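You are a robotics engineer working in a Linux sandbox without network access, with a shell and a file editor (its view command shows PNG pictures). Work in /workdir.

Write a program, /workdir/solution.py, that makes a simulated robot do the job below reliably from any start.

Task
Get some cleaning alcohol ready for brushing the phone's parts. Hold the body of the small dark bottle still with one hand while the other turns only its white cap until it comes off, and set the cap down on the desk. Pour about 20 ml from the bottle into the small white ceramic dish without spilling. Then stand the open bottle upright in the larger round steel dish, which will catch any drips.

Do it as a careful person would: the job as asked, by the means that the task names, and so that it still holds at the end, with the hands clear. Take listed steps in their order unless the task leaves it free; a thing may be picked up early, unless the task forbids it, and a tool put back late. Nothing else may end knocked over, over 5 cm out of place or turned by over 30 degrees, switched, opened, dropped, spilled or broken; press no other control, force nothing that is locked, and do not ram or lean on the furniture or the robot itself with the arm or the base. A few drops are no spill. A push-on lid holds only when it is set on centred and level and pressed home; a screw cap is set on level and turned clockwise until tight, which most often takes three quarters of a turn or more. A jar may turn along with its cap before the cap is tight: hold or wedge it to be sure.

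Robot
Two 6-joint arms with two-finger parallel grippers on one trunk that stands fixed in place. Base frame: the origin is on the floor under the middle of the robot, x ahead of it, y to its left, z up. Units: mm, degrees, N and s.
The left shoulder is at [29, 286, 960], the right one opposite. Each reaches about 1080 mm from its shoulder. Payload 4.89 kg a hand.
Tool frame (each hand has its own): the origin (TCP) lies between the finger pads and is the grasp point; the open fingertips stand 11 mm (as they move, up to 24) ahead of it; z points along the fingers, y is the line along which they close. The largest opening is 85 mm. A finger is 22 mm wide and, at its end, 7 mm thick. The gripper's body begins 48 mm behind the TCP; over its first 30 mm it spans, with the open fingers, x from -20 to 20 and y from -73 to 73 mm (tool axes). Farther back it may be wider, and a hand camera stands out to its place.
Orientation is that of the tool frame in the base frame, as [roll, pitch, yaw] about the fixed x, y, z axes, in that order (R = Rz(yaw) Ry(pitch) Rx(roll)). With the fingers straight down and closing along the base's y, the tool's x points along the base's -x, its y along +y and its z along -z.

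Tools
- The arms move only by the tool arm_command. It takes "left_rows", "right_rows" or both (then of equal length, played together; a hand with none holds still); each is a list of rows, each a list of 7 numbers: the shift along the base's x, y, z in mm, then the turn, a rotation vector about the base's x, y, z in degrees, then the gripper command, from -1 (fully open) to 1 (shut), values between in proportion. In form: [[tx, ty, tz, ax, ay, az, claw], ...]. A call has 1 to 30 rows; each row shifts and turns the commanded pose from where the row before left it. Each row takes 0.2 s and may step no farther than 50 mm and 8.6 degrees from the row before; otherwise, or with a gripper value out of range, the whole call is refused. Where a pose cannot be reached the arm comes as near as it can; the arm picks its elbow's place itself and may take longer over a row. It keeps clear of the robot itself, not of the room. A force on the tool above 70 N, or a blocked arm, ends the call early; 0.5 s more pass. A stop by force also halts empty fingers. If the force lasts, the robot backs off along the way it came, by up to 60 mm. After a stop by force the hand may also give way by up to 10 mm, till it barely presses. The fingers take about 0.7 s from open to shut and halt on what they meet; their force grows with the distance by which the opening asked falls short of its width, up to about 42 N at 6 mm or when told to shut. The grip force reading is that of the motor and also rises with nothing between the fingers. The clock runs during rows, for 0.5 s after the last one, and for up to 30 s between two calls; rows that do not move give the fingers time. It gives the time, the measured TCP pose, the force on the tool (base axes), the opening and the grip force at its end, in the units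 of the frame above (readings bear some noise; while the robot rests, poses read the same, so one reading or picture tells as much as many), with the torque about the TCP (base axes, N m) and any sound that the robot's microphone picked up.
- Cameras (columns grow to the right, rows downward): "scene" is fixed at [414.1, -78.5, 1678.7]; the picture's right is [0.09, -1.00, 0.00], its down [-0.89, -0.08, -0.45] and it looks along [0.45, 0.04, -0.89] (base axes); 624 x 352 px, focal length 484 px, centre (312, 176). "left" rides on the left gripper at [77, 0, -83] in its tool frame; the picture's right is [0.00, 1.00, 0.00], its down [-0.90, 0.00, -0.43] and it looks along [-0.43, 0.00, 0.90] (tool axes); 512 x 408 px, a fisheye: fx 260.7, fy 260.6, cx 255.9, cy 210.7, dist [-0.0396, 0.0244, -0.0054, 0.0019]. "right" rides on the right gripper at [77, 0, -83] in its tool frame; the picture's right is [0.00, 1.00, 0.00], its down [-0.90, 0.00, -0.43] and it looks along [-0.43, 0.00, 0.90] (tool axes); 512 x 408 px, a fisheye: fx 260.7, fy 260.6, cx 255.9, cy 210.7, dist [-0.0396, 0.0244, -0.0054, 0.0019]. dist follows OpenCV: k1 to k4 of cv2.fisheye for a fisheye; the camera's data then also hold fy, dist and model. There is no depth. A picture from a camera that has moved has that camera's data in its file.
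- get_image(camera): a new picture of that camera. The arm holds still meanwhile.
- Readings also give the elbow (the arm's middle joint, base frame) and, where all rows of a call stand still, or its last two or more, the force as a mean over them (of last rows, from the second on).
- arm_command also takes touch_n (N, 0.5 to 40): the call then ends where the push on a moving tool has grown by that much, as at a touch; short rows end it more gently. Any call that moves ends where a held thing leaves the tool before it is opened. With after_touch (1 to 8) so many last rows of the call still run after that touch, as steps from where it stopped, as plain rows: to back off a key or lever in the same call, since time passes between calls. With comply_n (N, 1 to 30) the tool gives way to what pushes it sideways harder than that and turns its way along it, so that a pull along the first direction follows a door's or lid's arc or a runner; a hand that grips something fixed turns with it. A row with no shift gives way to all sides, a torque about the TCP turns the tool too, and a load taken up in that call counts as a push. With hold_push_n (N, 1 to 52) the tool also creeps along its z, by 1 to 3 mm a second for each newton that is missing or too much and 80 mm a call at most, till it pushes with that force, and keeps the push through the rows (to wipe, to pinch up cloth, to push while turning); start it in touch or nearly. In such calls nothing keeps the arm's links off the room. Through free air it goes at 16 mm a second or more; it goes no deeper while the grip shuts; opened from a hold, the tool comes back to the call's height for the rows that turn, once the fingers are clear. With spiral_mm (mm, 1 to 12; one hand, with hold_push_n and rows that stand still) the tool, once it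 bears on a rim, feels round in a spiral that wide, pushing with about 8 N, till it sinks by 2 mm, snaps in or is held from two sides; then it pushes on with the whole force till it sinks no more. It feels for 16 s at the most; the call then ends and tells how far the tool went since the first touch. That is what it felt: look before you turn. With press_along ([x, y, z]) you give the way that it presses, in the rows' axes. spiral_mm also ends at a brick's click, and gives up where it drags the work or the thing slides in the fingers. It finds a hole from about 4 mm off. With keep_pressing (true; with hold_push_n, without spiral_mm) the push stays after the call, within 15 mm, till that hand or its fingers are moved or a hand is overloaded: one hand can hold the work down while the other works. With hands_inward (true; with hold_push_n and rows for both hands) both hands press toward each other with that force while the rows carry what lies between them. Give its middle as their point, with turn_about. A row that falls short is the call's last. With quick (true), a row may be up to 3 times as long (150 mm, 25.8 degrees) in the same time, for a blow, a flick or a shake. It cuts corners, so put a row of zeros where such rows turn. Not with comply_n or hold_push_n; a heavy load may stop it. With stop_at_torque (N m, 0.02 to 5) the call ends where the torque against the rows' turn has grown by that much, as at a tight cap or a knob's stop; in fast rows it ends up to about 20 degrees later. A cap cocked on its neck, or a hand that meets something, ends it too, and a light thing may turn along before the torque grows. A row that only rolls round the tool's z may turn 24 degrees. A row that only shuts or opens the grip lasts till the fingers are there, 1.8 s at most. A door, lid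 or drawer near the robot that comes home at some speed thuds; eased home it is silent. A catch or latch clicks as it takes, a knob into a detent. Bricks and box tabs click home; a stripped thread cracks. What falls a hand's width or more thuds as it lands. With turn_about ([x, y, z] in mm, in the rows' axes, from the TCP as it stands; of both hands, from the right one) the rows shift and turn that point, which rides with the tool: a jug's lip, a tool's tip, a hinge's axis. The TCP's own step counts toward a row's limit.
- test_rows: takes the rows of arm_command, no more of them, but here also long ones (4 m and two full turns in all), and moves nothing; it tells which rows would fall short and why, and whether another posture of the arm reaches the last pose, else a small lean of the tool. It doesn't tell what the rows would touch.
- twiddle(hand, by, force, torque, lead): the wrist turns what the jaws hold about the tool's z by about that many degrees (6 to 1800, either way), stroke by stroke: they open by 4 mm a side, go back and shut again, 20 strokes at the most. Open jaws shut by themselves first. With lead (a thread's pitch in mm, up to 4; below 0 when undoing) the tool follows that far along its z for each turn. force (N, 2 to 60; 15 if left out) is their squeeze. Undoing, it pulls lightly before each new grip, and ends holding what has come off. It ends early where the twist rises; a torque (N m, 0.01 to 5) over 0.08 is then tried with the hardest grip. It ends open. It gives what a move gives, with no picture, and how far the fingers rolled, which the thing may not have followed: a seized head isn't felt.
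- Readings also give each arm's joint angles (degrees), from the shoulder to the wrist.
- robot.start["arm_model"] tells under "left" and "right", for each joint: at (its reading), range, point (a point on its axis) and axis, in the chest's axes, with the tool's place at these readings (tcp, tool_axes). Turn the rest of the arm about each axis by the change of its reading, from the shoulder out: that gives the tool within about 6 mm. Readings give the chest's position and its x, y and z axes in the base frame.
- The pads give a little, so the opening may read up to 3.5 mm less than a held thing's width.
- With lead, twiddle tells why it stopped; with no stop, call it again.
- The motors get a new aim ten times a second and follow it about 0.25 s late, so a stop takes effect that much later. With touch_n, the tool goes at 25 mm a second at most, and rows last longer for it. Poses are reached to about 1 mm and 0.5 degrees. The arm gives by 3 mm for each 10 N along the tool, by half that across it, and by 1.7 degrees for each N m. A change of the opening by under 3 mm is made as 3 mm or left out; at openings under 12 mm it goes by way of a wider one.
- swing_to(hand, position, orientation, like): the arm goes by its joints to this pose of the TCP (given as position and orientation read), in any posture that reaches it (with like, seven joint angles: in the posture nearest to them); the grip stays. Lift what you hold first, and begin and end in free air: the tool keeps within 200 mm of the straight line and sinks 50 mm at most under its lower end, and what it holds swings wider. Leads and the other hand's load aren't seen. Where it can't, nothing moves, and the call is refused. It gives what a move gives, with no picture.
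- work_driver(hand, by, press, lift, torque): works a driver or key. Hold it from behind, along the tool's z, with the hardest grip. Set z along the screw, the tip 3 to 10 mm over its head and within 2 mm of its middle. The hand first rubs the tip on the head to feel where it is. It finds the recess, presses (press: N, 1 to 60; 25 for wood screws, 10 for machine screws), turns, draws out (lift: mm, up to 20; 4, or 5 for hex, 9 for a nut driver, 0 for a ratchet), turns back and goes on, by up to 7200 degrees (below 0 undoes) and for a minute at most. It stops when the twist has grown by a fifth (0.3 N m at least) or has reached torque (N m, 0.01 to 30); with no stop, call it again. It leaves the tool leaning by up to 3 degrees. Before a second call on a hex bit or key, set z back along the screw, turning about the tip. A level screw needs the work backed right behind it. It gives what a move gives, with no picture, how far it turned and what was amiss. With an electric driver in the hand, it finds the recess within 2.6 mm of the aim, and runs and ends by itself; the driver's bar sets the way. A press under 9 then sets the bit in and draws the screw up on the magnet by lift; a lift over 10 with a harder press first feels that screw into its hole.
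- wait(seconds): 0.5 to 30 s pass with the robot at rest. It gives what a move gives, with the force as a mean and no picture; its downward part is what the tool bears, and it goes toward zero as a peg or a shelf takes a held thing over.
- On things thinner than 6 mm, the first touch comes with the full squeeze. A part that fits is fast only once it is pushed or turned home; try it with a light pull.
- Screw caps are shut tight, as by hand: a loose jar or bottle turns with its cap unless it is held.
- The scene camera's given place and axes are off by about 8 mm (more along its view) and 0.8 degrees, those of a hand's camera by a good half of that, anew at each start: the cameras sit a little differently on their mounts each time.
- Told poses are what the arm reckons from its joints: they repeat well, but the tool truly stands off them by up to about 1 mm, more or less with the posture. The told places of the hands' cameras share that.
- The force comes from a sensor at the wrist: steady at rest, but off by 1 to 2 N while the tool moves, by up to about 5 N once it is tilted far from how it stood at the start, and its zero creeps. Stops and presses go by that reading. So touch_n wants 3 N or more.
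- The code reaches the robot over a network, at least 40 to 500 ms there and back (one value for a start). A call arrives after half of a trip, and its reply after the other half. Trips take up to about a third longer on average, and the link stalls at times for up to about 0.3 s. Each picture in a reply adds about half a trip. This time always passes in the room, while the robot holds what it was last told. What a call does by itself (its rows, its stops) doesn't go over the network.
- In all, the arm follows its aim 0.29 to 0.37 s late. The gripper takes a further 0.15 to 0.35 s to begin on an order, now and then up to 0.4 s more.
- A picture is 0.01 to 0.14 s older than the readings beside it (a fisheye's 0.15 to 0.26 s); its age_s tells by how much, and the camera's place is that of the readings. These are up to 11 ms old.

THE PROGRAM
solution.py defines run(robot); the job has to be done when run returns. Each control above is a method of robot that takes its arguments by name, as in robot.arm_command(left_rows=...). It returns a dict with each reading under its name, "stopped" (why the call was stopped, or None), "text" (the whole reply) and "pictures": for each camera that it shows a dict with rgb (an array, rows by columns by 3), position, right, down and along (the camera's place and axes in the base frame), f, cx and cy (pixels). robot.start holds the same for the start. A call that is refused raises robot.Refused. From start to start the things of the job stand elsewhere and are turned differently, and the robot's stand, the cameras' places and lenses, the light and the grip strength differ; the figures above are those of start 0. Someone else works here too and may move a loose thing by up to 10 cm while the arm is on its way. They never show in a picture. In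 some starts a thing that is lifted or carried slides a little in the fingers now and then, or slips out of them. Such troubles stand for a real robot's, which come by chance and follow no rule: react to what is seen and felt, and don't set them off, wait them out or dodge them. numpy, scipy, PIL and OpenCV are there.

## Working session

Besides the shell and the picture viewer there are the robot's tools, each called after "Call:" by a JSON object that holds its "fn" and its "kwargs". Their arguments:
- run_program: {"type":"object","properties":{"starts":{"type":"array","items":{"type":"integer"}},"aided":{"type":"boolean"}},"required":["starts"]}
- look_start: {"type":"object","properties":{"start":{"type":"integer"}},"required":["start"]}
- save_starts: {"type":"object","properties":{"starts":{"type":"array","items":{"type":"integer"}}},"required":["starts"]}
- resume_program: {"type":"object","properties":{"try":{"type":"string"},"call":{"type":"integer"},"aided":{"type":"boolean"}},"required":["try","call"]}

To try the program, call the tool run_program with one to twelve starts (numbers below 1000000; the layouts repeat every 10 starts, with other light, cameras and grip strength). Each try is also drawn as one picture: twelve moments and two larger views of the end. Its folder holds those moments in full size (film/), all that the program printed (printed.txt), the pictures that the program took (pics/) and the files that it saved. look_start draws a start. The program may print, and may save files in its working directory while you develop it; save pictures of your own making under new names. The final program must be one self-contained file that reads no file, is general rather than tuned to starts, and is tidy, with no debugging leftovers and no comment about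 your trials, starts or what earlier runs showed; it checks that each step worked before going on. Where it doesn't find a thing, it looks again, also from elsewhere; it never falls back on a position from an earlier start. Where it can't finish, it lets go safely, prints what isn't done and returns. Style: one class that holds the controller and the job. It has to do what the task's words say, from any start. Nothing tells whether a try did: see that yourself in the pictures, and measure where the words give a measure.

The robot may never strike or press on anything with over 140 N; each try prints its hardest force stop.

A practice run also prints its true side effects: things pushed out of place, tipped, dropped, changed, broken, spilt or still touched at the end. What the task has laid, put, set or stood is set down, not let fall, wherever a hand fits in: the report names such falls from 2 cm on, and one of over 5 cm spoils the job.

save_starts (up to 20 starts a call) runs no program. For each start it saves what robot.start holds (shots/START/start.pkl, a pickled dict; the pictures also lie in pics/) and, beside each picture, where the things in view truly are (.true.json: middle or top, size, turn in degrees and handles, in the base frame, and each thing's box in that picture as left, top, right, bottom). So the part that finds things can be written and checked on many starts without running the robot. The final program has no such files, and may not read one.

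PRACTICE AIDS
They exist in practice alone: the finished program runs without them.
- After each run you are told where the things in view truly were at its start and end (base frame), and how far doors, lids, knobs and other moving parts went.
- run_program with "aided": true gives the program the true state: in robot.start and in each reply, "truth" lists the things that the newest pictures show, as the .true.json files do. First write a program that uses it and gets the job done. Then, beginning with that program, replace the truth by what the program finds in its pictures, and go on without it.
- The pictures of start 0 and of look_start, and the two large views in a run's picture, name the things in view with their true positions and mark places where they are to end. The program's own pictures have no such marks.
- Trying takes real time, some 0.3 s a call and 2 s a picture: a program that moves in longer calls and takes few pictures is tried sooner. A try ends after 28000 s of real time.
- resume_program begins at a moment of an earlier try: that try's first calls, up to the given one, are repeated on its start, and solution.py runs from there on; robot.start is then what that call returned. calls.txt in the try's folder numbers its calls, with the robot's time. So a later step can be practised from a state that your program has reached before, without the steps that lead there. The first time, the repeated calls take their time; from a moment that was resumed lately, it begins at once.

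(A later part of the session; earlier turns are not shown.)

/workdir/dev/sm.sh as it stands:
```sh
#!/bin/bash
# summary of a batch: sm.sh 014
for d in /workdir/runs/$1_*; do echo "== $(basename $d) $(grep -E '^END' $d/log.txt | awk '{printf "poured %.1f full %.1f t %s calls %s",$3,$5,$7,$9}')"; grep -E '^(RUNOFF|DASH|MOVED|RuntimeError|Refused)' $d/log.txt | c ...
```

Call:
{"fn": "run_program", "kwargs": {"starts": [60,62,63,64,65,66,67,68,69,70,71,72]}}

```text
start 60: the program ran to its end; ended at 202 s after 106 calls; force stops 0; side effects: none; picture: runs/015_start60/film.png
truly, at the start (base frame, mm): alcohol bottle middle [841.0, -53.0, 806.0], turned 113.0 degrees; small wash dish middle [782.0, -264.0, 765.0], turned -15.0 degrees; steel parts dish middle [825.0, 181.0, 771.0], turned 18.0 degrees; bottle cap middle [841.0, -53.0, 857.0], turned 113.0 degrees
truly, at the end (base frame, mm): alcohol bottle middle [815.0, 181.0, 820.0], turned 127.0 degrees; small wash dish middle [782.0, -264.0, 765.0], turned -15.0 degrees; steel parts dish middle [825.0, 181.0, 771.0], turned 18.0 degrees; new phone battery middle [850.0, -650.0, 753.0], turned -78.0 degrees
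truly, parts that move: curved tweezers leg turns from 0 (shut) to 6 (open) degrees: -0 at the start, -0 to -0 on the way, -0 at the end; long volume key slides from 0 (shut) to 1 (open) mm: -0 at the start, -0 to -0 on the way, -0 at the end; screwdriver swivel turns from 0 (shut) to 360 (open) degrees: 0 at the start, 0 to 0 on the way, 0 at the end; charger switch slides from 0 (shut) to 14 (open) mm: 0 at the start, 0 to 0 on the way, 0 at the end; phone power key slides from 0 (shut) to 1 (open) mm: -0 at the start, -0 to -0 on the way, -0 at the end
About 20 ml are poured, and the bottle stands in the steel dish.

start 62: the program ran to its end; ended at 185 s after 102 calls; force stops 0; side effects: none; picture: runs/015_start62/film.png
truly, at the start (base frame, mm): alcohol bottle middle [762.0, -42.0, 806.0], turned -130.0 degrees; small wash dish middle [826.0, -213.0, 765.0], turned 60.0 degrees; steel parts dish middle [819.0, 242.0, 771.0], turned -75.0 degrees; bottle cap middle [762.0, -42.0, 857.0], turned -130.0 degrees
truly, at the end (base frame, mm): alcohol bottle middle [812.0, 240.0, 820.0], turned -121.0 degrees; small wash dish middle [826.0, -213.0, 765.0], turned 60.0 degrees; steel parts dish middle [819.0, 242.0, 771.0], turned -75.0 degrees; bottle cap middle [773.0, 95.0, 759.0], turned 49.0 degrees; new phone battery middle [850.0, -650.0, 753.0], turned -78.0 degrees
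truly, parts that move: curved tweezers leg turns from 0 (shut) to 6 (open) degrees: -0 at the start, -0 to -0 on the way, -0 at the end; screwdriver swivel turns from 0 (shut) to 360 (open) degrees: 0 at the start, 0 to 0 on the way, 0 at the end; long volume key slides from 0 (shut) to 1 (open) mm: -0 at the start, -0 to -0 on the way, -0 at the end; phone power key slides from 0 (shut) to 1 (open) mm: -0 at the start, -0 to -0 on the way, -0 at the end
About 19 ml are poured, and the bottle stands in the steel dish.

start 63: the program ran to its end; ended at 212 s after 106 calls; force stops 0; side effects: none; picture: runs/015_start63/film.png
truly, at the start (base frame, mm): alcohol bottle middle [841.0, -153.0, 806.0], turned -39.0 degrees; small wash dish middle [858.0, -343.0, 765.0], turned 96.0 degrees; steel parts dish middle [871.0, 64.0, 771.0], turned 112.0 degrees; bottle cap middle [841.0, -153.0, 857.0], turned -39.0 degrees
truly, at the end (base frame, mm): alcohol bottle middle [860.0, 61.0, 820.0], turned -27.0 degrees; small wash dish middle [858.0, -343.0, 765.0], turned 96.0 degrees; steel parts dish middle [871.0, 64.0, 771.0], turned 112.0 degrees; bottle cap middle [829.0, 184.0, 759.0], turned 143.0 degrees
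truly, parts that move: curved tweezers leg turns from 0 (shut) to 6 (open) degrees: -0 at the start, -0 to -0 on the way, -0 at the end; screwdriver swivel turns from 0 (shut) to 360 (open) degrees: 0 at the start, 0 to 0 on the way, 0 at the end; long volume key slides from 0 (shut) to 1 (open) mm: -0 at the start, -0 to -0 on the way, -0 at the end; phone power key slides from 0 (shut) to 1 (open) mm: -0 at the start, -0 to -0 on the way, -0 at the end; charger switch slides from 0 (shut) to 14 (open) mm: 0 at the start, 0 to 0 on the way, 0 at the end; straight tweezers leg turns from 0 (shut) to 8 (open) degrees: -0 at the start, -0 to -0 on the way, -0 at the end; broad tweezers leg turns from 0 (shut) to 4 (open) degrees: -0 at the start, -0 to -0 on the way, -0 at the end
About 22 ml are poured, and the bottle stands in the steel dish.

start 64: the program ran to its end; ended at 180 s after 111 calls; force stops 0; side effects: none; picture: runs/015_start64/film.png
truly, at the start (base frame, mm): alcohol bottle middle [818.0, -46.0, 806.0], turned -2.0 degrees; small wash dish middle [837.0, -354.0, 765.0], turned 84.0 degrees; steel parts dish middle [810.0, 191.0, 771.0], turned -72.0 degrees; bottle cap middle [818.0, -46.0, 857.0], turned -2.0 degrees
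truly, at the end (base frame, mm): alcohol bottle middle [802.0, 186.0, 820.0], turned 11.0 degrees; small wash dish middle [837.0, -354.0, 765.0], turned 84.0 degrees; steel parts dish middle [810.0, 191.0, 771.0], turned -72.0 degrees; new phone battery middle [850.0, -600.0, 753.0], turned -78.0 degrees
truly, parts that move: curved tweezers leg turns from 0 (shut) to 6 (open) degrees: -0 at the start, -0 to -0 on the way, -0 at the end; charger switch slides from 0 (shut) to 14 (open) mm: 0 at the start, 0 to 0 on the way, 0 at the end; screwdriver swivel turns from 0 (shut) to 360 (open) degrees: 0 at the start, 0 to 0 on the way, 0 at the end; straight tweezers leg turns from 0 (shut) to 8 (open) degrees: -0 at the start, -0 to -0 on the way, -0 at the end; phone power key slides from 0 (shut) to 1 (open) mm: -0 at the start, -0 to -0 on the way, -0 at the end; long volume key slides from 0 (shut) to 1 (open) mm: -0 at the start, -0 to -0 on the way, -0 at the end; broad tweezers leg turns from 0 (shut) to 4 (open) degrees: -0 at the start, -0 to -0 on the way, -0 at the end
About 19 ml are poured, and the bottle stands in the steel dish.

start 65: the program ran to its end; ended at 214 s after 108 calls; force stops 0; side effects: none; picture: runs/015_start65/film.png
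truly, at the start (base frame, mm): alcohol bottle middle [820.0, 22.0, 806.0], turned -78.0 degrees; small wash dish middle [751.0, -277.0, 765.0], turned 71.0 degrees; steel parts dish middle [776.0, 228.0, 771.0], turned 84.0 degrees; bottle cap middle [820.0, 22.0, 857.0], turned -78.0 degrees
truly, at the end (base frame, mm): alcohol bottle middle [767.0, 218.0, 820.0], turned -64.0 degrees; small wash dish middle [751.0, -277.0, 765.0], turned 71.0 degrees; steel parts dish middle [776.0, 228.0, 771.0], turned 84.0 degrees; bottle cap middle [740.0, 108.0, 759.0], turned 102.0 degrees; curved tweezers middle [921.0, -380.0, 758.0], turned 138.0 degrees; curved tweezers leg middle [930.0, -379.0, 756.0], turned to -0.0 degrees (shut 0.0, open 6.0); customer phone middle [810.0, 660.0, 754.0], turned -78.0 degrees; metal spudger middle [931.0, -330.0, 754.0], turned -158.0 degrees; charger switch middle [925.0, -549.0, 770.0], slid to 0.0 (shut 0.0, open 14.0); blue double brush middle [938.0, -303.0, 759.0], turned -63.0 degrees
truly, parts that move: curved tweezers leg turns from 0 (shut) to 6 (open) degrees: -0 at the start, -0 to -0 on the way, -0 at the end; charger switch slides from 0 (shut) to 14 (open) mm: 0 at the start, 0 to 0 on the way, 0 at the end; screwdriver swivel turns from 0 (shut) to 360 (open) degrees: 0 at the start, 0 to 0 on the way, 0 at the end; long volume key slides from 0 (shut) to 1 (open) mm: -0 at the start, -0 to -0 on the way, -0 at the end; phone power key slides from 0 (shut) to 1 (open) mm: -0 at the start, -0 to -0 on the way, -0 at the end; straight tweezers leg turns from 0 (shut) to 8 (open) degrees: -0 at the start, -0 to -0 on the way, -0 at the end
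About 20 ml are poured, and the bottle stands in the steel dish.

start 66: the program ran to its end; ended at 198 s after 106 calls; force stops 0; side effects: none; picture: runs/015_start66/film.png
truly, at the start (base frame, mm): alcohol bottle middle [826.0, -62.0, 806.0], turned -102.0 degrees; small wash dish middle [796.0, -291.0, 765.0], turned -112.0 degrees; steel parts dish middle [774.0, 224.0, 771.0], turned 7.0 degrees; bottle cap middle [826.0, -62.0, 857.0], turned -102.0 degrees
truly, at the end (base frame, mm): alcohol bottle middle [764.0, 221.0, 820.0], turned -85.0 degrees; small wash dish middle [796.0, -291.0, 765.0], turned -112.0 degrees; steel parts dish middle [774.0, 224.0, 771.0], turned 7.0 degrees; new phone battery middle [800.0, -650.0, 753.0], turned -78.0 degrees; charger switch middle [925.0, -499.0, 770.0], slid to 0.0 (shut 0.0, open 14.0); curved tweezers middle [921.0, -330.0, 758.0], turned 138.0 degrees; curved tweezers leg middle [930.0, -329.0, 756.0], turned to -0.0 degrees (shut 0.0, open 6.0); metal spudger middle [931.0, -280.0, 754.0], turned -158.0 degrees
truly, parts that move: charger switch slides from 0 (shut) to 14 (open) mm: 0 at the start, 0 to 0 on the way, 0 at the end; curved tweezers leg turns from 0 (shut) to 6 (open) degrees: -0 at the start, -0 to -0 on the way, -0 at the end; screwdriver swivel turns from 0 (shut) to 360 (open) degrees: 0 at the start, 0 to 0 on the way, 0 at the end; phone power key slides from 0 (shut) to 1 (open) mm: -0 at the start, -0 to -0 on the way, -0 at the end; straight tweezers leg turns from 0 (shut) to 8 (open) degrees: -0 at the start, -0 to -0 on the way, -0 at the end; long volume key slides from 0 (shut) to 1 (open) mm: -0 at the start, -0 to -0 on the way, -0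 at the end
About 21 ml are poured, and the bottle stands in the steel dish.

start 67: the program ran to its end; ended at 290 s after 169 calls; force stops 0; side effects: none; picture: runs/015_start67/film.png
truly, at the start (base frame, mm): alcohol bottle middle [902.0, 218.0, 806.0], turned 113.0 degrees; small wash dish middle [882.0, -239.0, 765.0], turned 100.0 degrees; steel parts dish middle [866.0, 340.0, 771.0], turned 82.0 degrees; bottle cap middle [902.0, 218.0, 857.0], turned 113.0 degrees
truly, at the end (base frame, mm): alcohol bottle middle [853.0, 341.0, 820.0], turned 130.0 degrees; small wash dish middle [882.0, -239.0, 765.0], turned 100.0 degrees; steel parts dish middle [866.0, 340.0, 771.0], turned 82.0 degrees; bottle cap middle [852.0, 182.0, 759.0], turned 100.0 degrees
truly, parts that move: screwdriver swivel turns from 0 (shut) to 360 (open) degrees: 0 at the start, 0 to 0 on the way, 0 at the end; long volume key slides from 0 (shut) to 1 (open) mm: -0 at the start, -0 to -0 on the way, -0 at the end; phone power key slides from 0 (shut) to 1 (open) mm: -0 at the start, -0 to -0 on the way, -0 at the end; curved tweezers leg turns from 0 (shut) to 6 (open) degrees: -0 at the start, -0 to -0 on the way, -0 at the end; straight tweezers leg turns from 0 (shut) to 8 (open) degrees: -0 at the start, -0 to -0 on the way, -0 at the end; charger switch slides from 0 (shut) to 14 (open) mm: 0 at the start, 0 to 0 on the way, 0 at the end
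About 19 ml are poured, and the bottle stands in the steel dish.

start 68: the program ran to its end; ended at 247 s after 156 calls; force stops 0; side effects: none; picture: runs/015_start68/film.png
truly, at the start (base frame, mm): alcohol bottle middle [770.0, 90.0, 806.0], turned -60.0 degrees; small wash dish middle [817.0, -170.0, 765.0], turned -164.0 degrees; steel parts dish middle [825.0, 283.0, 771.0], turned -104.0 degrees; bottle cap middle [770.0, 90.0, 857.0], turned -60.0 degrees
truly, at the end (base frame, mm): alcohol bottle middle [811.0, 283.0, 820.0], turned -55.0 degrees; small wash dish middle [817.0, -170.0, 765.0], turned -164.0 degrees; steel parts dish middle [825.0, 283.0, 771.0], turned -104.0 degrees; bottle cap middle [783.0, 406.0, 759.0], turned 124.0 degrees; new phone battery middle [850.0, -600.0, 753.0], turned -78.0 degrees
truly, parts that move: curved tweezers leg turns from 0 (shut) to 6 (open) degrees: -0 at the start, -0 to -0 on the way, -0 at the end; screwdriver swivel turns from 0 (shut) to 360 (open) degrees: 0 at the start, 0 to 0 on the way, 0 at the end; long volume key slides from 0 (shut) to 1 (open) mm: -0 at the start, -0 to -0 on the way, -0 at the end; phone power key slides from 0 (shut) to 1 (open) mm: -0 at the start, -0 to -0 on the way, -0 at the end
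Trouble in pouring 20 ml into the ceramic dish: the bottle has slid too far in the fingers
About 30 ml are poured, and the bottle stands in the steel dish.

start 69: the program ran to its end; ended at 218 s after 134 calls; force stops 0; side effects: none; picture: runs/015_start69/film.png
truly, at the start (base frame, mm): alcohol bottle middle [843.0, 27.0, 806.0], turned -67.0 degrees; small wash dish middle [778.0, -215.0, 765.0], turned -108.0 degrees; steel parts dish middle [817.0, 234.0, 771.0], turned -93.0 degrees; bottle cap middle [843.0, 27.0, 857.0], turned -67.0 degrees
truly, at the end (base frame, mm): alcohol bottle middle [804.0, 230.0, 820.0], turned -64.0 degrees; small wash dish middle [778.0, -215.0, 765.0], turned -108.0 degrees; steel parts dish middle [817.0, 234.0, 771.0], turned -93.0 degrees; bottle cap middle [807.0, 122.0, 759.0], turned 171.0 degrees
truly, parts that move: curved tweezers leg turns from 0 (shut) to 6 (open) degrees: -0 at the start, -0 to -0 on the way, -0 at the end; long volume key slides from 0 (shut) to 1 (open) mm: -0 at the start, -0 to -0 on the way, -0 at the end; screwdriver swivel turns from 0 (shut) to 360 (open) degrees: 0 at the start, 0 to 0 on the way, 0 at the end; phone power key slides from 0 (shut) to 1 (open) mm: -0 at the start, -0 to -0 on the way, -0 at the end
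Trouble in setting the cap down: the left hand was stopped: stopped in row 5 (left hand): the held thing left the tool; the commanded pose is now the measured one
Not done: setting the cap down; it slipped from the fingers
About 20 ml are poured, and the bottle stands in the steel dish.

start 70: the program ran to its end; ended at 181 s after 108 calls; force stops 0; side effects: none; picture: runs/015_start70/film.png
truly, at the start (base frame, mm): alcohol bottle middle [841.0, -53.0, 806.0], turned 113.0 degrees; small wash dish middle [782.0, -264.0, 765.0], turned -15.0 degrees; steel parts dish middle [825.0, 181.0, 771.0], turned 18.0 degrees; bottle cap middle [841.0, -53.0, 857.0], turned 113.0 degrees
truly, at the end (base frame, mm): alcohol bottle middle [819.0, 181.0, 820.0], turned 126.0 degrees; small wash dish middle [782.0, -264.0, 765.0], turned -15.0 degrees; steel parts dish middle [825.0, 181.0, 771.0], turned 18.0 degrees; new phone battery middle [850.0, -650.0, 753.0], turned -78.0 degrees
truly, parts that move: curved tweezers leg turns from 0 (shut) to 6 (open) degrees: -0 at the start, -0 to -0 on the way, -0 at the end; screwdriver swivel turns from 0 (shut) to 360 (open) degrees: 0 at the start, 0 to 0 on the way, 0 at the end; long volume key slides from 0 (shut) to 1 (open) mm: -0 at the start, -0 to -0 on the way, -0 at the end; phone power key slides from 0 (shut) to 1 (open) mm: -0 at the start, -0 to -0 on the way, -0 at the end; charger switch slides from 0 (shut) to 14 (open) mm: 0 at the start, 0 to 0 on the way, 0 at the end; straight tweezers leg turns from 0 (shut) to 8 (open) degrees: -0 at the start, -0 to -0 on the way, -0 at the end
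About 20 ml are poured, and the bottle stands in the steel dish.

start 71: the program ran to its end; ended at 230 s after 144 calls; force stops 0; side effects: none; picture: runs/015_start71/film.png
truly, at the start (base frame, mm): alcohol bottle middle [860.0, -130.0, 806.0], turned 110.0 degrees; small wash dish middle [839.0, -331.0, 765.0], turned -82.0 degrees; steel parts dish middle [879.0, 324.0, 771.0], turned -174.0 degrees; bottle cap middle [860.0, -130.0, 857.0], turned 110.0 degrees
truly, at the end (base frame, mm): alcohol bottle middle [867.0, 327.0, 820.0], turned 138.0 degrees; small wash dish middle [839.0, -331.0, 765.0], turned -82.0 degrees; steel parts dish middle [879.0, 324.0, 771.0], turned -174.0 degrees
truly, parts that move: curved tweezers leg turns from 0 (shut) to 6 (open) degrees: -0 at the start, -0 to -0 on the way, -0 at the end; charger switch slides from 0 (shut) to 14 (open) mm: 0 at the start, 0 to 0 on the way, 0 at the end; broad tweezers leg turns from 0 (shut) to 4 (open) degrees: -0 at the start, -0 to -0 on the way, -0 at the end; straight tweezers leg turns from 0 (shut) to 8 (open) degrees: -0 at the start, -0 to -0 on the way, -0 at the end; screwdriver swivel turns from 0 (shut) to 360 (open) degrees: 0 at the start, 0 to 0 on the way, 0 at the end; long volume key slides from 0 (shut) to 1 (open) mm: -0 at the start, -0 to -0 on the way, -0 at the end; phone power key slides from 0 (shut) to 1 (open) mm: -0 at the start, -0 to -0 on the way, -0 at the end
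About 21 ml are poured, and the bottle stands in the steel dish.

start 72: the program ran to its end; ended at 196 s after 102 calls; force stops 0; side effects: none; picture: runs/015_start72/film.png
truly, at the start (base frame, mm): alcohol bottle middle [762.0, -42.0, 806.0], turned -130.0 degrees; small wash dish middle [826.0, -213.0, 765.0], turned 60.0 degrees; steel parts dish middle [819.0, 242.0, 771.0], turned -74.0 degrees; bottle cap middle [762.0, -42.0, 857.0], turned -130.0 degrees
truly, at the end (base frame, mm): alcohol bottle middle [811.0, 238.0, 820.0], turned -118.0 degrees; small wash dish middle [826.0, -213.0, 765.0], turned 60.0 degrees; steel parts dish middle [819.0, 242.0, 771.0], turned -75.0 degrees; bottle cap middle [775.0, 99.0, 759.0], turned 49.0 degrees; new phone battery middle [850.0, -650.0, 753.0], turned -78.0 degrees
truly, parts that move: curved tweezers leg turns from 0 (shut) to 6 (open) degrees: -0 at the start, -0 to -0 on the way, -0 at the end; screwdriver swivel turns from 0 (shut) to 360 (open) degrees: 0 at the start, 0 to 0 on the way, 0 at the end; long volume key slides from 0 (shut) to 1 (open) mm: -0 at the start, -0 to -0 on the way, -0 at the end; phone power key slides from 0 (shut) to 1 (open) mm: -0 at the start, -0 to -0 on the way, -0 at the end
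About 19 ml are poured, and the bottle stands in the steel dish.
```

```bash
/workdir/dev/sm.sh 015
```

```text
== 015_start60 poured 20.4 full 40.4 t 201.8 calls 106
    RUNOFF so far 0.0 level 40.4 goal 16.4 tilt 92.2
== 015_start62 poured 18.9 full 44.8 t 184.6 calls 102
    RUNOFF so far 0.0 level 44.8 goal 20.8 tilt 90.4
== 015_start63 poured 21.5 full 41.2 t 211.6 calls 106
    RUNOFF so far 0.0 level 41.2 goal 17.2 tilt 91.9
== 015_start64 poured 18.9 full 45.8 t 180.1 calls 111
    RUNOFF so far 0.0 level 45.8 goal 21.8 tilt 90.0
== 015_start65 poured 19.9 full 41.8 t 214.2 calls 108
    RUNOFF so far 0.0 level 41.8 goal 17.8 tilt 91.6
== 015_start66 poured 21.0 full 46.0 t 197.7 calls 106
    RUNOFF so far 0.0 level 46.0 goal 22.0 tilt 89.9
== 015_start67 poured 19.4 full 46.2 t 290.0 calls 169
    RUNOFF so far 0.0 level 46.2 goal 22.2 tilt 89.9
== 015_start68 poured 29.5 full 39.4 t 247.4 calls 156
    RUNOFF so far 0.0 level 39.4 goal 15.4 tilt 92.6
    RuntimeError: the bottle has slid too far in the fingers
== 015_start69 poured 20.4 full 47.0 t 217.4 calls 134
    RuntimeError: the left hand was stopped: stopped in row 5 (left hand): the held thing left the tool; the commanded pose is now the
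    RUNOFF so far 0.0 level 47.0 goal 23.0 tilt 89.5
== 015_start70 poured 20.2 full 47.2 t 181.2 calls 108
    RUNOFF so far 0.0 level 47.2 goal 23.2 tilt 89.5
== 015_start71 poured 21.0 full 44.0 t 229.5 calls 144
    RUNOFF so far 0.0 level 44.0 goal 20.0 tilt 90.7
== 015_start72 poured 19.2 full 44.2 t 195.5 calls 102
    RUNOFF so far 0.0 level 44.2 goal 20.2 tilt 90.7
```

```bash
cd /workdir; ls; ls dev; cat dev/job.py
```

```text
__pycache__
dev
m.png
m1.png
pics
runs
shots
solution.py
start0
base.py
build.sh
cal.py
cal2.py
cam.py
crop.py
d.py
e1.py
e2.py
e3.py
e4.py
e5.py
e6.py
g1.py
g2.py
g3.py
g4.py
he.pkl
he.py
he2.py
he3.py
job.py
job_old1.py
kin.py
mont.py
sm.sh
t1.py
t10.py
t11.py
t12.py
t13.pkl
t13.py
t14.py
t15.py
t16.pkl
t16.py
t17.py
t18.pkl
t18.py
t2.py
t3.py
t4.py
t5.py
t6.py
t7.py
t8.py
t9.py
vis.py
vis_old1.py
vis_old2.py
wrap.py
x1.py
x2.py


# ---------------------------------------------------------------- the job

class Job:
    """The right hand holds and pours from the side; the left hand takes the cap off from above.

    Where the bottle or the steel dish stands beyond the right arm, the left hand carries the bottle that part.
    """

    def __init__(self, robot):
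        self.robot = robot
        self.now = dict(robot.start)
        self.aim = {hand: self.pose(hand) for hand in HANDS}
        self.claw = {hand: -1.0 for hand in HANDS}
        self.posture = {hand: 'top' for hand in HANDS}
        chest, axes = np.array(self.now['chest position']), np.array(self.now['chest axes'])
        self.base = {hand: chest + self.now['arm_model'][hand]['point'][0] @ axes for hand in HANDS}
        self.pad_views = {hand: [] for hand in HANDS}
        self.mount = {hand: np.zeros(3) for hand in HANDS}
        self.place = {}             # where the things stand on the desk
        self.room = None
        self.holder = None          # the hand that has the bottle
        self.hold = None            # how the bottle sits in it
        self.capped = True
        self.cap_in_hand = False
        self.full_level = None
        self.poured = 0.0

    def run(self):
        steps = [('taking the cap off', self.open_bottle),
                 ('setting the cap down', self.lay_cap),
                 ('pouring 20 ml into the ceramic dish', self.pour),
                 ('standing the bottle in the steel dish', self.stow)]
        for i, (name, step) in enumerate(steps):
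            if not self.attempt(name, step):
                print('Not done:', '; '.join(name for name, _ in steps[i:]))
                return
        if 'cap' not in self.place:
            print('Not done: setting the cap down; it slipped from the fingers')
        print(f'About {self.poured:.0f} ml are poured, and the bottle stands in the steel dish.')

    def attempt(self, name, step):
        for _ in range(ATTEMPTS):
            try:
                self.survey()
                step()
                return True
            except (RuntimeError, self.robot.Refused) as trouble:
                print(f'Trouble in {name}: {trouble}')
                self.let_go()
        return False

    def let_go(self):
        """Set down whatever is held and draw both hands back."""
        for action in (self.clear_left_hand, self.put_bottle_aside, self.park_both):
            for _ in range(3):
                try:
                    action()
                    break
                except (RuntimeError, self.robot.Refused) as trouble:
                    print(f'Trouble in letting go: {trouble}')

    # ------------------------------------------------------------ moving

    def pose(self, hand):
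        return (np.array(self.now[hand + '_position'], float),
                Rotation.from_euler('xyz', self.now[hand + '_orientation'], degrees=True).as_matrix())

    def call(self, control, **arguments):
        """Run a control, keep its readings, and return why it was stopped, if it was."""
        self.now.update(getattr(self.robot, control)(**arguments))
        for hand in HANDS:
            (position, axes), (aim, aim_axes) = self.pose(hand), self.aim[hand]
            if np.linalg.norm(position - aim) > 2 or np.linalg.norm(rotation_between(axes, aim_axes)) > 1.5:
                self.aim[hand] = position, axes
        return self.now['stopped']

    def follow(self, hand, poses, step=30.0, twist=6.0, **options):
        """Go through these tool poses, by at most step mm and twist degrees a row."""
        rows = []
        for position, axes in poses:
            start, start_axes = rows[-1][1] if rows else self.aim[hand]
            shift, spin = position - start, rotation_between(start_axes, axes)
            count = int(np.ceil(max(np.linalg.norm(shift) / step, np.linalg.norm(spin) / twist, 1)))
            row = [*map(float, shift / count), *map(float, spin / count), self.claw[hand]]
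            rows += [(row, (start + shift * k / count, turn(spin, k / count) @ start_axes))
                     for k in range(1, count + 1)]
        for i in range(0, len(rows), 30):
            batch = rows[i:i + 30]
            self.aim[hand] = batch[-1][1]
            stopped = self.call('arm_command', **{hand + '_rows': [row for row, _ in batch]}, **options)
            if stopped:
                self.aim[hand] = self.pose(hand)
                return stopped
        return None

    def move(self, hand, *poses, **pace):
        """Follow poses through free air, and make sure that the hand got there."""
        stopped = self.follow(hand, poses, **pace)
        if stopped:
            raise RuntimeError(f'the {hand} hand was stopped: {stopped}')
        if np.linalg.norm(self.pose(hand)[0] - poses[-1][0]) > 8:
            raise RuntimeError(f'the {hand} hand does not reach {np.round(poses[-1][0])}')

    def travel(self, hand, position, axes):
        """Go up, across and down, clear of everything on the desk."""
        start, start_axes = self.aim[hand]
        height = max(CLEAR_Z, min(start[2], position[2]))
        self.move(hand, (np.append(start[:2], max(height, start[2])), start_axes),
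                  (np.append(position[:2], max(height, position[2])), axes), (position, axes), step=45, twist=8)

    def park(self, hand, posture=None):
        """Draw a hand back beside the desk, and change the arm's posture there if one is given."""
        def rest(posture):
            return np.array([590.0, -400 * SIDE[hand], 1020]), REST_AXES[posture]

        if hand == self.holder or hand == 'left' and self.cap_in_hand:
            return
        if span(self.aim[hand][0], rest('top')[0]) > 20 or posture not in (None, self.posture[hand]):
            self.travel(hand, *rest(self.posture[hand]))
        if posture not in (None, self.posture[hand]):
            position, axes = rest(posture)
            stopped = self.call('swing_to', hand=hand, position=position.tolist(), like=JOINTS[posture],
                                orientation=Rotation.from_matrix(axes).as_euler('xyz', degrees=True).tolist())
            if stopped:
                raise RuntimeError(f'the {hand} arm was stopped: {stopped}')
            self.posture[hand] = posture

    def park_both(self):
        for hand in HANDS:
            self.park(hand)

    def grip(self, hand, opening):
        self.claw[hand] = 1 - 2 * opening / OPEN_MM
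        self.call('arm_command', **{hand + '_rows': [[0, 0, 0, 0, 0, 0, self.claw[hand]]] * 3})

    def holds(self, hand, radius):
        return -5 < self.now[hand + '_opening'] - 2 * radius < 2.5

    def lower(self, hand, gap, leeway):
        """Lower the hand until what it holds touches down, which it should after gap mm."""
        start, axes = self.aim[hand]
        stopped = self.follow(hand, [(start - (gap + 20) * UP, axes)], step=3, touch_n=4)
        sunk = start[2] - self.pose(hand)[0][2]
        if not stopped or sunk < gap - leeway:
            self.room[span(desk_grid(MAP_STEP), start) < 40] = 0
            self.move(hand, (start + 10 * UP, axes), step=10)
            raise RuntimeError(f'the {hand} hand found no level place to set down on')

    # ------------------------------------------------------------ looking

    def look(self, hand):
        self.call('wait', seconds=0.5)
        view = make_view(self.robot.get_image(camera=hand)['pictures'][hand], *self.pose(hand))
        opening = self.now[hand + '_opening']
        if opening > OPEN_MM - 1 and len(self.pad_views[hand]) < 4:
            self.pad_views[hand].append(dict(view))
            error, quality = mount_error(self.pad_views[hand])
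            if quality > 0.45:
                self.mount[hand] = error
        view['eye'] = view['eye'] + view['tool'] @ self.mount[hand]
        view['clear'] = clear_mask(view, opening)
        return view

    def survey(self):
        """Find the things whose places are not known, from more outlooks as long as one is missing."""
        things = [thing for thing in SURE if thing not in self.place and not (thing == 'bottle' and self.holder)]
        if not things:
            return
        self.put_bottle_aside()
        self.park('left')
        if self.posture['right'] != 'side':
            self.park('right', 'side')
        views = []
        for position, heading, pitch in OUTLOOKS:
            self.travel('right', np.array(position, float), tool_axes(heading, pitch))
            views.append(self.look('right'))
            if len(views) >= 2:
                found = {thing: locate(thing, views, self.capped) for thing in things}
                missing = [thing for thing in things if found[thing][1] < SURE[thing]]
                if not missing:
                    self.place.update({thing: place for thing, (place, _) in found.items()})
                    if self.room is None:
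                        self.room = free_room(views, self.place)
                    return
        raise RuntimeError('not found: ' + ', '.join(missing))

    def refind(self, thing, view):
        """Update a thing's place from a view. Returns how far it has moved, or None if it is not seen."""
        known = self.place[thing]
        place, quality = fit_thing(thing, view, known, self.capped)
        between_fingers = thing == 'bottle' and span(known, view['tcp']) < 25
        if quality < (HALF_HIDDEN if between_fingers else LIKELY[thing]) or span(place, known) > 10:
            place, quality = locate(thing, [view], self.capped, known)
            if quality < SURE[thing]:
                return None
        self.place[thing] = place
        return span(place, known)

    def refind_dishes(self, view):
        """Update the places of the dishes near the hand, and return those that are seen."""
        near = [dish for dish in DISH_EDGES if dish in self.place and span(self.place[dish], view['tcp']) < 330]
        return [dish for dish in near if self.refind(dish, view) is not None]

    def check_hold(self):
        """See how the bottle sits in the fingers; the view comes back with the bottle masked out."""
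        if not self.holds(self.holder, BODY_R):
            raise RuntimeError('the bottle has slipped from the grip')
        view = self.look(self.holder)
        hold, quality = fit_held_bottle(view, self.hold, self.capped)
        if quality > 0.3:
            self.hold = hold
        foot, top = self.bottle_pose()
        ring = spokes(np.arange(0, 360, 30.0)) @ view['tool'][:, [1, 2, 0]].T
        for low, high, radius in ((0, 85, BODY_R + 1), (85, CAP_Z[1] + 1, CAP_R + 1)):
            blank_out(view, view['clear'], np.vstack([foot + z * top + radius * ring for z in (low, high)]))
        return view

    def check_grip(self):
        view = self.check_hold()
        if np.any(np.abs(self.hold - HOLD) > HOLD_LEEWAY):
            raise RuntimeError('the bottle has slid too far in the fingers')
        return view

    # ------------------------------------------------------------ planning

    def heading(self, hand, foot, watch=None):
        """Straight out from the arm, or turned as far as reach allows to keep a dish in the camera's view."""
        straight = bearing(foot - self.base[hand])
        if watch is None or span(foot, self.place[watch]) < 50:
            return straight
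        aside = (bearing(self.place[watch] - foot) - straight + 180) % 360 - 180
        limit = np.clip((SIDE_REACH - 50 - span(foot, self.base[hand])) / 3, 0, 50)
        return straight + np.sign(aside) * np.clip(abs(aside) - 50, 0, limit)

    def ground(self, point):
        """The spot under a point on which the bottle can stand: the desk, or the steel dish's floor."""
        inside = 'steel' in self.place and span(point, self.place['steel']) < SIZES['steel'][0] - BODY_R
        return on_desk(point) + inside * STEEL_FLOOR * UP

    def clearance(self, way):
        """How high the bottle's foot has to be along these places."""
        return CARRY_Z + max([SIZES[thing][1] for thing, place in self.place.items()
                              if span(way, place).min() < SIZES[thing][0] + BODY_R + 20], default=0)

    def reaches(self, hand, foot):
        return span(foot, self.base[hand]) < SIDE_REACH

    def free_places(self, thing, suits):
        """The bare places that suit and have room for a thing and the hand round it."""
        grid = desk_grid(MAP_STEP)
        good = (self.room > SIZES[thing][0] + 12) & suits(grid)
        for other, place in self.place.items():
            if other != thing:
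                good &= span(grid, place) > SIZES[other][0] + (50 if other == 'steel' else 42)
        return grid[good]

    def free_spot(self, near, thing, suits):
        places = self.free_places(thing, suits)
        if not len(places):
            raise RuntimeError(f'there is no free place for the {thing}')
        return places[span(places, near).argmin()]

    # ------------------------------------------------------------ handling the bottle

    def bottle_pose(self):
        position, axes = self.pose(self.holder)
        foot, top = held_pose(self.hold)
        return position + axes @ foot, axes @ top

    def holding(self, foot, heading, tipped=np.eye(3)):
        """The tool pose that has the held bottle's foot here, upright or tipped by a rotation."""
        axes = tipped @ tool_axes(heading, self.hold[3])
        return foot - axes @ held_pose(self.hold)[0], axes

    def take_bottle(self, hand):
        """Get the bottle into this hand, by way of the other one if need be."""
        def shared(grid):
            return np.all([span(grid, base) < SIDE_REACH - 30 for base in self.base.values()], 0)

        other = OTHER[hand]
        if self.holder is None and not self.reaches(hand, self.place['bottle']):
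            self.grasp(other)
        if self.holder == other:
            start = self.bottle_pose()[0]
            self.carry(lambda: self.free_spot(start, 'bottle', shared))
            self.stand_bottle()
        if self.holder is None:
            self.grasp(hand)

    def grasp(self, hand):
        """Close in on the standing bottle, looking at it anew at each stage, and take it by its body."""
        self.park(OTHER[hand])
        if self.posture[hand] != 'side':
            self.park(hand, 'side')
        self.grip(hand, OPEN_MM)
        self.hold = HOLD.copy()
        stage = 0
        for _ in range(12):
            foot = self.place['bottle'] = self.ground(self.place['bottle'])
            if not self.reaches(hand, foot):
                raise RuntimeError(f'the bottle stands beyond the {hand} arm')
            if stage == 0:
                heading = self.heading(hand, foot)
            back, rise, leeway = APPROACH[stage]
            pose = self.holding(foot - back * spokes(heading) + rise * UP, heading)
            self.move(hand, pose, step=18) if stage else self.travel(hand, *pose)
            moved = self.refind('bottle', self.look(hand))
            if moved is None and stage == 0:
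                del self.place['bottle']
                raise RuntimeError('the bottle is not where it was')
            if moved is None or moved > 25:
                self.back_away(hand, 140 - back)
                stage = 0
            elif moved < leeway:
                stage += 1
                if stage == len(APPROACH):
                    break
        else:
            raise RuntimeError('could not close in on the bottle')
        self.grip(hand, 0)
        self.holder = hand
        self.check_grip()
        del self.place['bottle']

    def back_away(self, hand, distance):
        position, axes = self.aim[hand]
        self.move(hand, (position - distance * axes[:, 2] + 0.15 * distance * UP, axes), step=20)

    def carry(self, goal, watch=None):
        """Carry the bottle upright to above goal(), in legs, checking the grip and the dishes after each.

        The hand first turns on the spot toward a dish that is watched, and has to see it at the end.
        """
        hand = self.holder
        for leg in [0] * bool(watch) + [LEG_MM] * 20:
            foot, target = self.bottle_pose()[0], goal()
            end = on_desk(foot + (target - foot) * min(1, leg / max(span(foot, target), 1)))
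            if not self.reaches(hand, end):
                raise RuntimeError(f'the bottle has to go beyond the {hand} arm')
            height = self.clearance(np.linspace(foot, end, 12)) * UP
            lift = np.maximum(height, foot - on_desk(foot))
            heading = self.heading(hand, end, watch)
            self.move(hand, self.holding(on_desk(foot) + lift, bearing(self.aim[hand][1][:, 2])),
                      self.holding(end + lift, heading), self.holding(end + height, heading), step=16, twist=4)
            seen = self.refind_dishes(self.check_grip())
            if span(end, goal()) < 8:
                if watch and watch not in seen:
                    del self.place[watch]
                    raise RuntimeError(f'the {watch} dish is not where it was')
                return
        raise RuntimeError('could not bring the bottle to its place')

    def stand_bottle(self):
        """Set the bottle down where it is, let go of it and draw back."""
        hand = self.holder
        foot, _ = self.bottle_pose()
        spot, heading = self.ground(foot), bearing(self.aim[hand][1][:, 2])
        if foot[2] > spot[2] + 1.5:
            self.move(hand, self.holding(spot + 12 * UP, heading), step=10, twist=3)
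            self.check_hold()
            self.move(hand, self.holding(spot + 10 * UP, heading), step=5, twist=2)
            self.lower(hand, 10, 5)
        self.release_bottle()

    def release_bottle(self):
        hand = self.holder
        self.place['bottle'] = self.ground(self.bottle_pose()[0])
        self.grip(hand, 45)
        self.grip(hand, OPEN_MM)
        self.holder = None
        self.back_away(hand, 110)

    def put_bottle_aside(self):
        """After trouble: stand the bottle on the nearest bare place, or just open a hand that has lost it."""
        hand = self.holder
        if hand is None:
            return
        if not self.holds(hand, BODY_R):
            return self.release_bottle()
        foot, top = self.bottle_pose()
        if top[2] < 0.97 or foot[2] > DESK_Z + 3:
            spot = self.free_spot(foot, 'bottle', lambda grid: span(grid, self.base[hand]) < SIDE_REACH - 20)
            heading = self.heading(hand, spot)
            lift = max(foot[2] - DESK_Z, self.clearance(np.linspace(foot, spot, 12))) * UP
            self.move(hand, self.holding(on_desk(foot) + lift, heading), self.holding(spot + lift, heading), step=16)
            self.check_hold()
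        self.stand_bottle()

    # ------------------------------------------------------------ the cap

    def open_bottle(self):
        if self.capped:
            self.take_bottle('right')
            self.offer_cap()
            self.unscrew()

    def offer_cap(self):
        """If the left hand cannot come straight down on the cap, lift the bottle and lean it that way."""
        base = self.base['left']
        foot = on_desk(self.bottle_pose()[0])
        if span(foot, base) < TOP_REACH:
            return
        if span(foot, base) > LEAN_REACH:
            self.carry(lambda: self.free_spot(foot, 'bottle', lambda grid: span(grid, base) < LEAN_REACH - 5))
            foot = on_desk(self.bottle_pose()[0])
        lean = np.degrees(np.arcsin((span(foot, base) - TOP_REACH + 15) / WRIST_Z))
        tipped = turn(np.cross(UP, unit(on_desk(base) - foot)), lean)
        heading = self.heading('right', foot)
        self.move('right', self.holding(foot + 15 * UP, heading), self.holding(foot + 15 * UP, heading, tipped),
                  step=8, twist=3)

    def unscrew(self):
        if self.posture['left'] != 'top':
            self.park('left', 'top')
        self.grip('left', 44)
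        for _ in range(3):
            self.check_grip()
            foot, top = self.bottle_pose()
            axes = turn(unit(np.cross(UP, top)), np.degrees(np.arccos(top[2]))) @ tool_axes(CAP_HEADING, 90)
            above = foot + (CAP_GRIP_Z + 40) * top
            self.travel('left', above, axes)
            self.move('left', (foot + CAP_GRIP_Z * top, axes), step=10)
            stopped = self.call('twiddle', hand='left', by=-900, force=30, torque=1.0, lead=-3)
            position, axes = self.aim['left'] = self.pose('left')
            has_cap = self.holds('left', CAP_R) and 'come off' in (stopped or '')
            self.claw['left'] = 1.0 if has_cap else 1 - 2 * 44 / OPEN_MM
            if not has_cap:
                self.grip('left', 44)
            self.move('left', (position + 35 * top, axes), step=7)
            if has_cap:
                self.capped, self.cap_in_hand = False, True
                return
        raise RuntimeError('the cap does not come off')

    def lay_cap(self):
        """Set the cap down on bare desk, well to the left of the right hand, which makes way if it must."""
        def suits(grid):
            position, axes = self.aim['right']
            aside = (grid - position) @ spokes(bearing(axes[:, 2]) + 90)
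            return (aside > 115) & (span(grid, self.base['left']) < TOP_REACH)

        if self.cap_in_hand:
            if self.holder and not len(self.free_places('cap', suits)):
                foot = on_desk(self.bottle_pose()[0])
                away = foot + 140 * POUR_WAY
                position, axes = self.aim['left']
                self.move('left', (position + (self.clearance(np.linspace(foot, away, 12)) - CARRY_Z) * UP, axes))
                self.carry(lambda: away)
            axes = tool_axes(CAP_HEADING, 90)
            for _ in range(4):
                spot = self.free_spot(self.aim['left'][0], 'cap', suits)
                if span(spot, self.aim['left'][0]) < 12:
                    break
                self.move('left', (np.append(spot[:2], self.aim['left'][0][2]), axes), twist=8)
                self.refind_dishes(self.look('left'))
            self.move('left', (spot + (CAP_GRIP_Z - CAP_Z[0] + 15) * UP, self.aim['left'][1]))
            if self.holds('left', CAP_R):
                self.lower('left', 15, 12)
                self.place['cap'] = spot
            self.grip('left', 40)
            self.cap_in_hand = False
        self.park('left')

    def clear_left_hand(self):
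        if self.posture['left'] == 'top':
            self.lay_cap()

    # ------------------------------------------------------------ pouring

    def pour_stand(self):
        return self.place['ceramic'] - POUR_START * POUR_WAY

    def tipping(self, tilt):
        """The tool pose that tips the bottle by this angle with its lip over the ceramic dish."""
        tipped = turn(np.cross(UP, POUR_WAY), tilt)
        sin, cos = np.sin(np.radians(tilt)), np.cos(np.radians(tilt))
        short = max(LIP_SHORT, POUR_START - MOUTH_R * cos - MOUTH_Z * sin)
        height = max(LIP_Z, self.clearance(self.pour_stand()) + MOUTH_Z * cos + (BODY_R - MOUTH_R) * sin)
        lip = self.place['ceramic'] - short * POUR_WAY + height * UP
        return self.holding(lip - tipped @ (MOUTH_Z * UP + MOUTH_R * POUR_WAY), POUR_HEADING, tipped)

    def tip(self, tilt, twist=4.0):
        start = np.degrees(np.arccos(min(self.bottle_pose()[1][2], 1)))
        angles = np.linspace(start, tilt, 2 + int(abs(tilt - start) / 8))[1:]
        self.move('right', *map(self.tipping, angles), step=15, twist=twist)

    def gauge(self):
        """The liquid's level in the bottle, read at tilts that bring its edge into view; None if it has none."""
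        edges = []
        for tilt in GAUGE_TILTS:
            self.tip(tilt)
            self.call('wait', seconds=1.0)
            edges.append(level_edges(self.check_grip(), *self.bottle_pose()))
        edge = np.mean(edges, 0)
        return LEVELS[edge.argmax()] if edge.max() > LEVEL_SURE else None

    def steady(self):
        """Make sure that the dish is under the lip, and tell whether the bottle sits as it did."""
        before = self.hold
        place, quality = fit_dish(self.check_grip(), 'ceramic', self.place['ceramic'])
        if quality < LIKELY['ceramic'] or span(place, self.place['ceramic']) > 10:
            raise RuntimeError('the ceramic dish is not under the lip')
        return np.all(np.abs(self.hold - before) < SLIP)

    def run_off(self, level, goal):
        """Tip slowly to the angle that leaves the goal level, and stay until the flow ends or the bottle slips."""
        self.tip(spill_tilt(level) - 5)
        self.steady()
        self.tip(spill_tilt(goal), twist=0.5)
        until = self.now['time'] + RUN_OFF_S
        while self.steady() and self.now['time'] < until:
            pass

    def dash(self, level):
        """Let out about 4 ml with one short dip: so small a rest would otherwise cling in the neck."""
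        onset = spill_tilt(level)
        self.tip(onset - 5)
        self.steady()
        self.move('right', *[self.tipping(onset + extra) for extra in (0, 5.5, -8)], step=15, twist=2)

    def pour(self):
        """Pour until the level in the bottle has sunk by the measure."""
        self.take_bottle('right')
        self.carry(self.pour_stand, 'ceramic')
        try:
            for _ in range(6):
                level = self.gauge()
                self.full_level = self.full_level or level
                if self.full_level is None:
                    raise RuntimeError('the level in the bottle cannot be read')
                self.poured = (self.full_level - (level or LEVELS[0])) * ML_PER_MM
                missing = POUR_ML - self.poured
                if missing < POUR_LEEWAY:
                    return
                if missing > 7:
                    self.run_off(level, level - missing / ML_PER_MM)
                else:
                    self.dash(level)
            raise RuntimeError(f'only {self.poured:.0f} ml have run out')
        finally:
            self.tip(0)

    # ------------------------------------------------------------ the steel dish

    def stow_spot(self, hand):
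        """A little short of the dish's middle, so that the rim stays clear of the gripper's body."""
        return self.place['steel'] - STOW_SHORT * spokes(self.heading(hand, self.place['steel']))

    def stow(self):
        """Look at the dish from beside it, where the fingers do not hide it, and stand the bottle in it."""
        hand = 'right' if self.reaches('right', self.stow_spot('right')) else 'left'
        self.take_bottle(hand)
        self.carry(lambda: self.place['steel'] + STOW_START * POUR_WAY, 'steel')
        spot = self.stow_spot(hand)
        self.carry(lambda: spot)
        self.stand_bottle()
        view = self.look(hand)
        self.refind('steel', view)
        if self.refind('bottle', view) is None or span(self.place['bottle'], self.place['steel']) > 40:
            raise RuntimeError('the bottle is not seen standing in the dish')
        self.park_both()


def run(robot):
    Job(robot).run()
```

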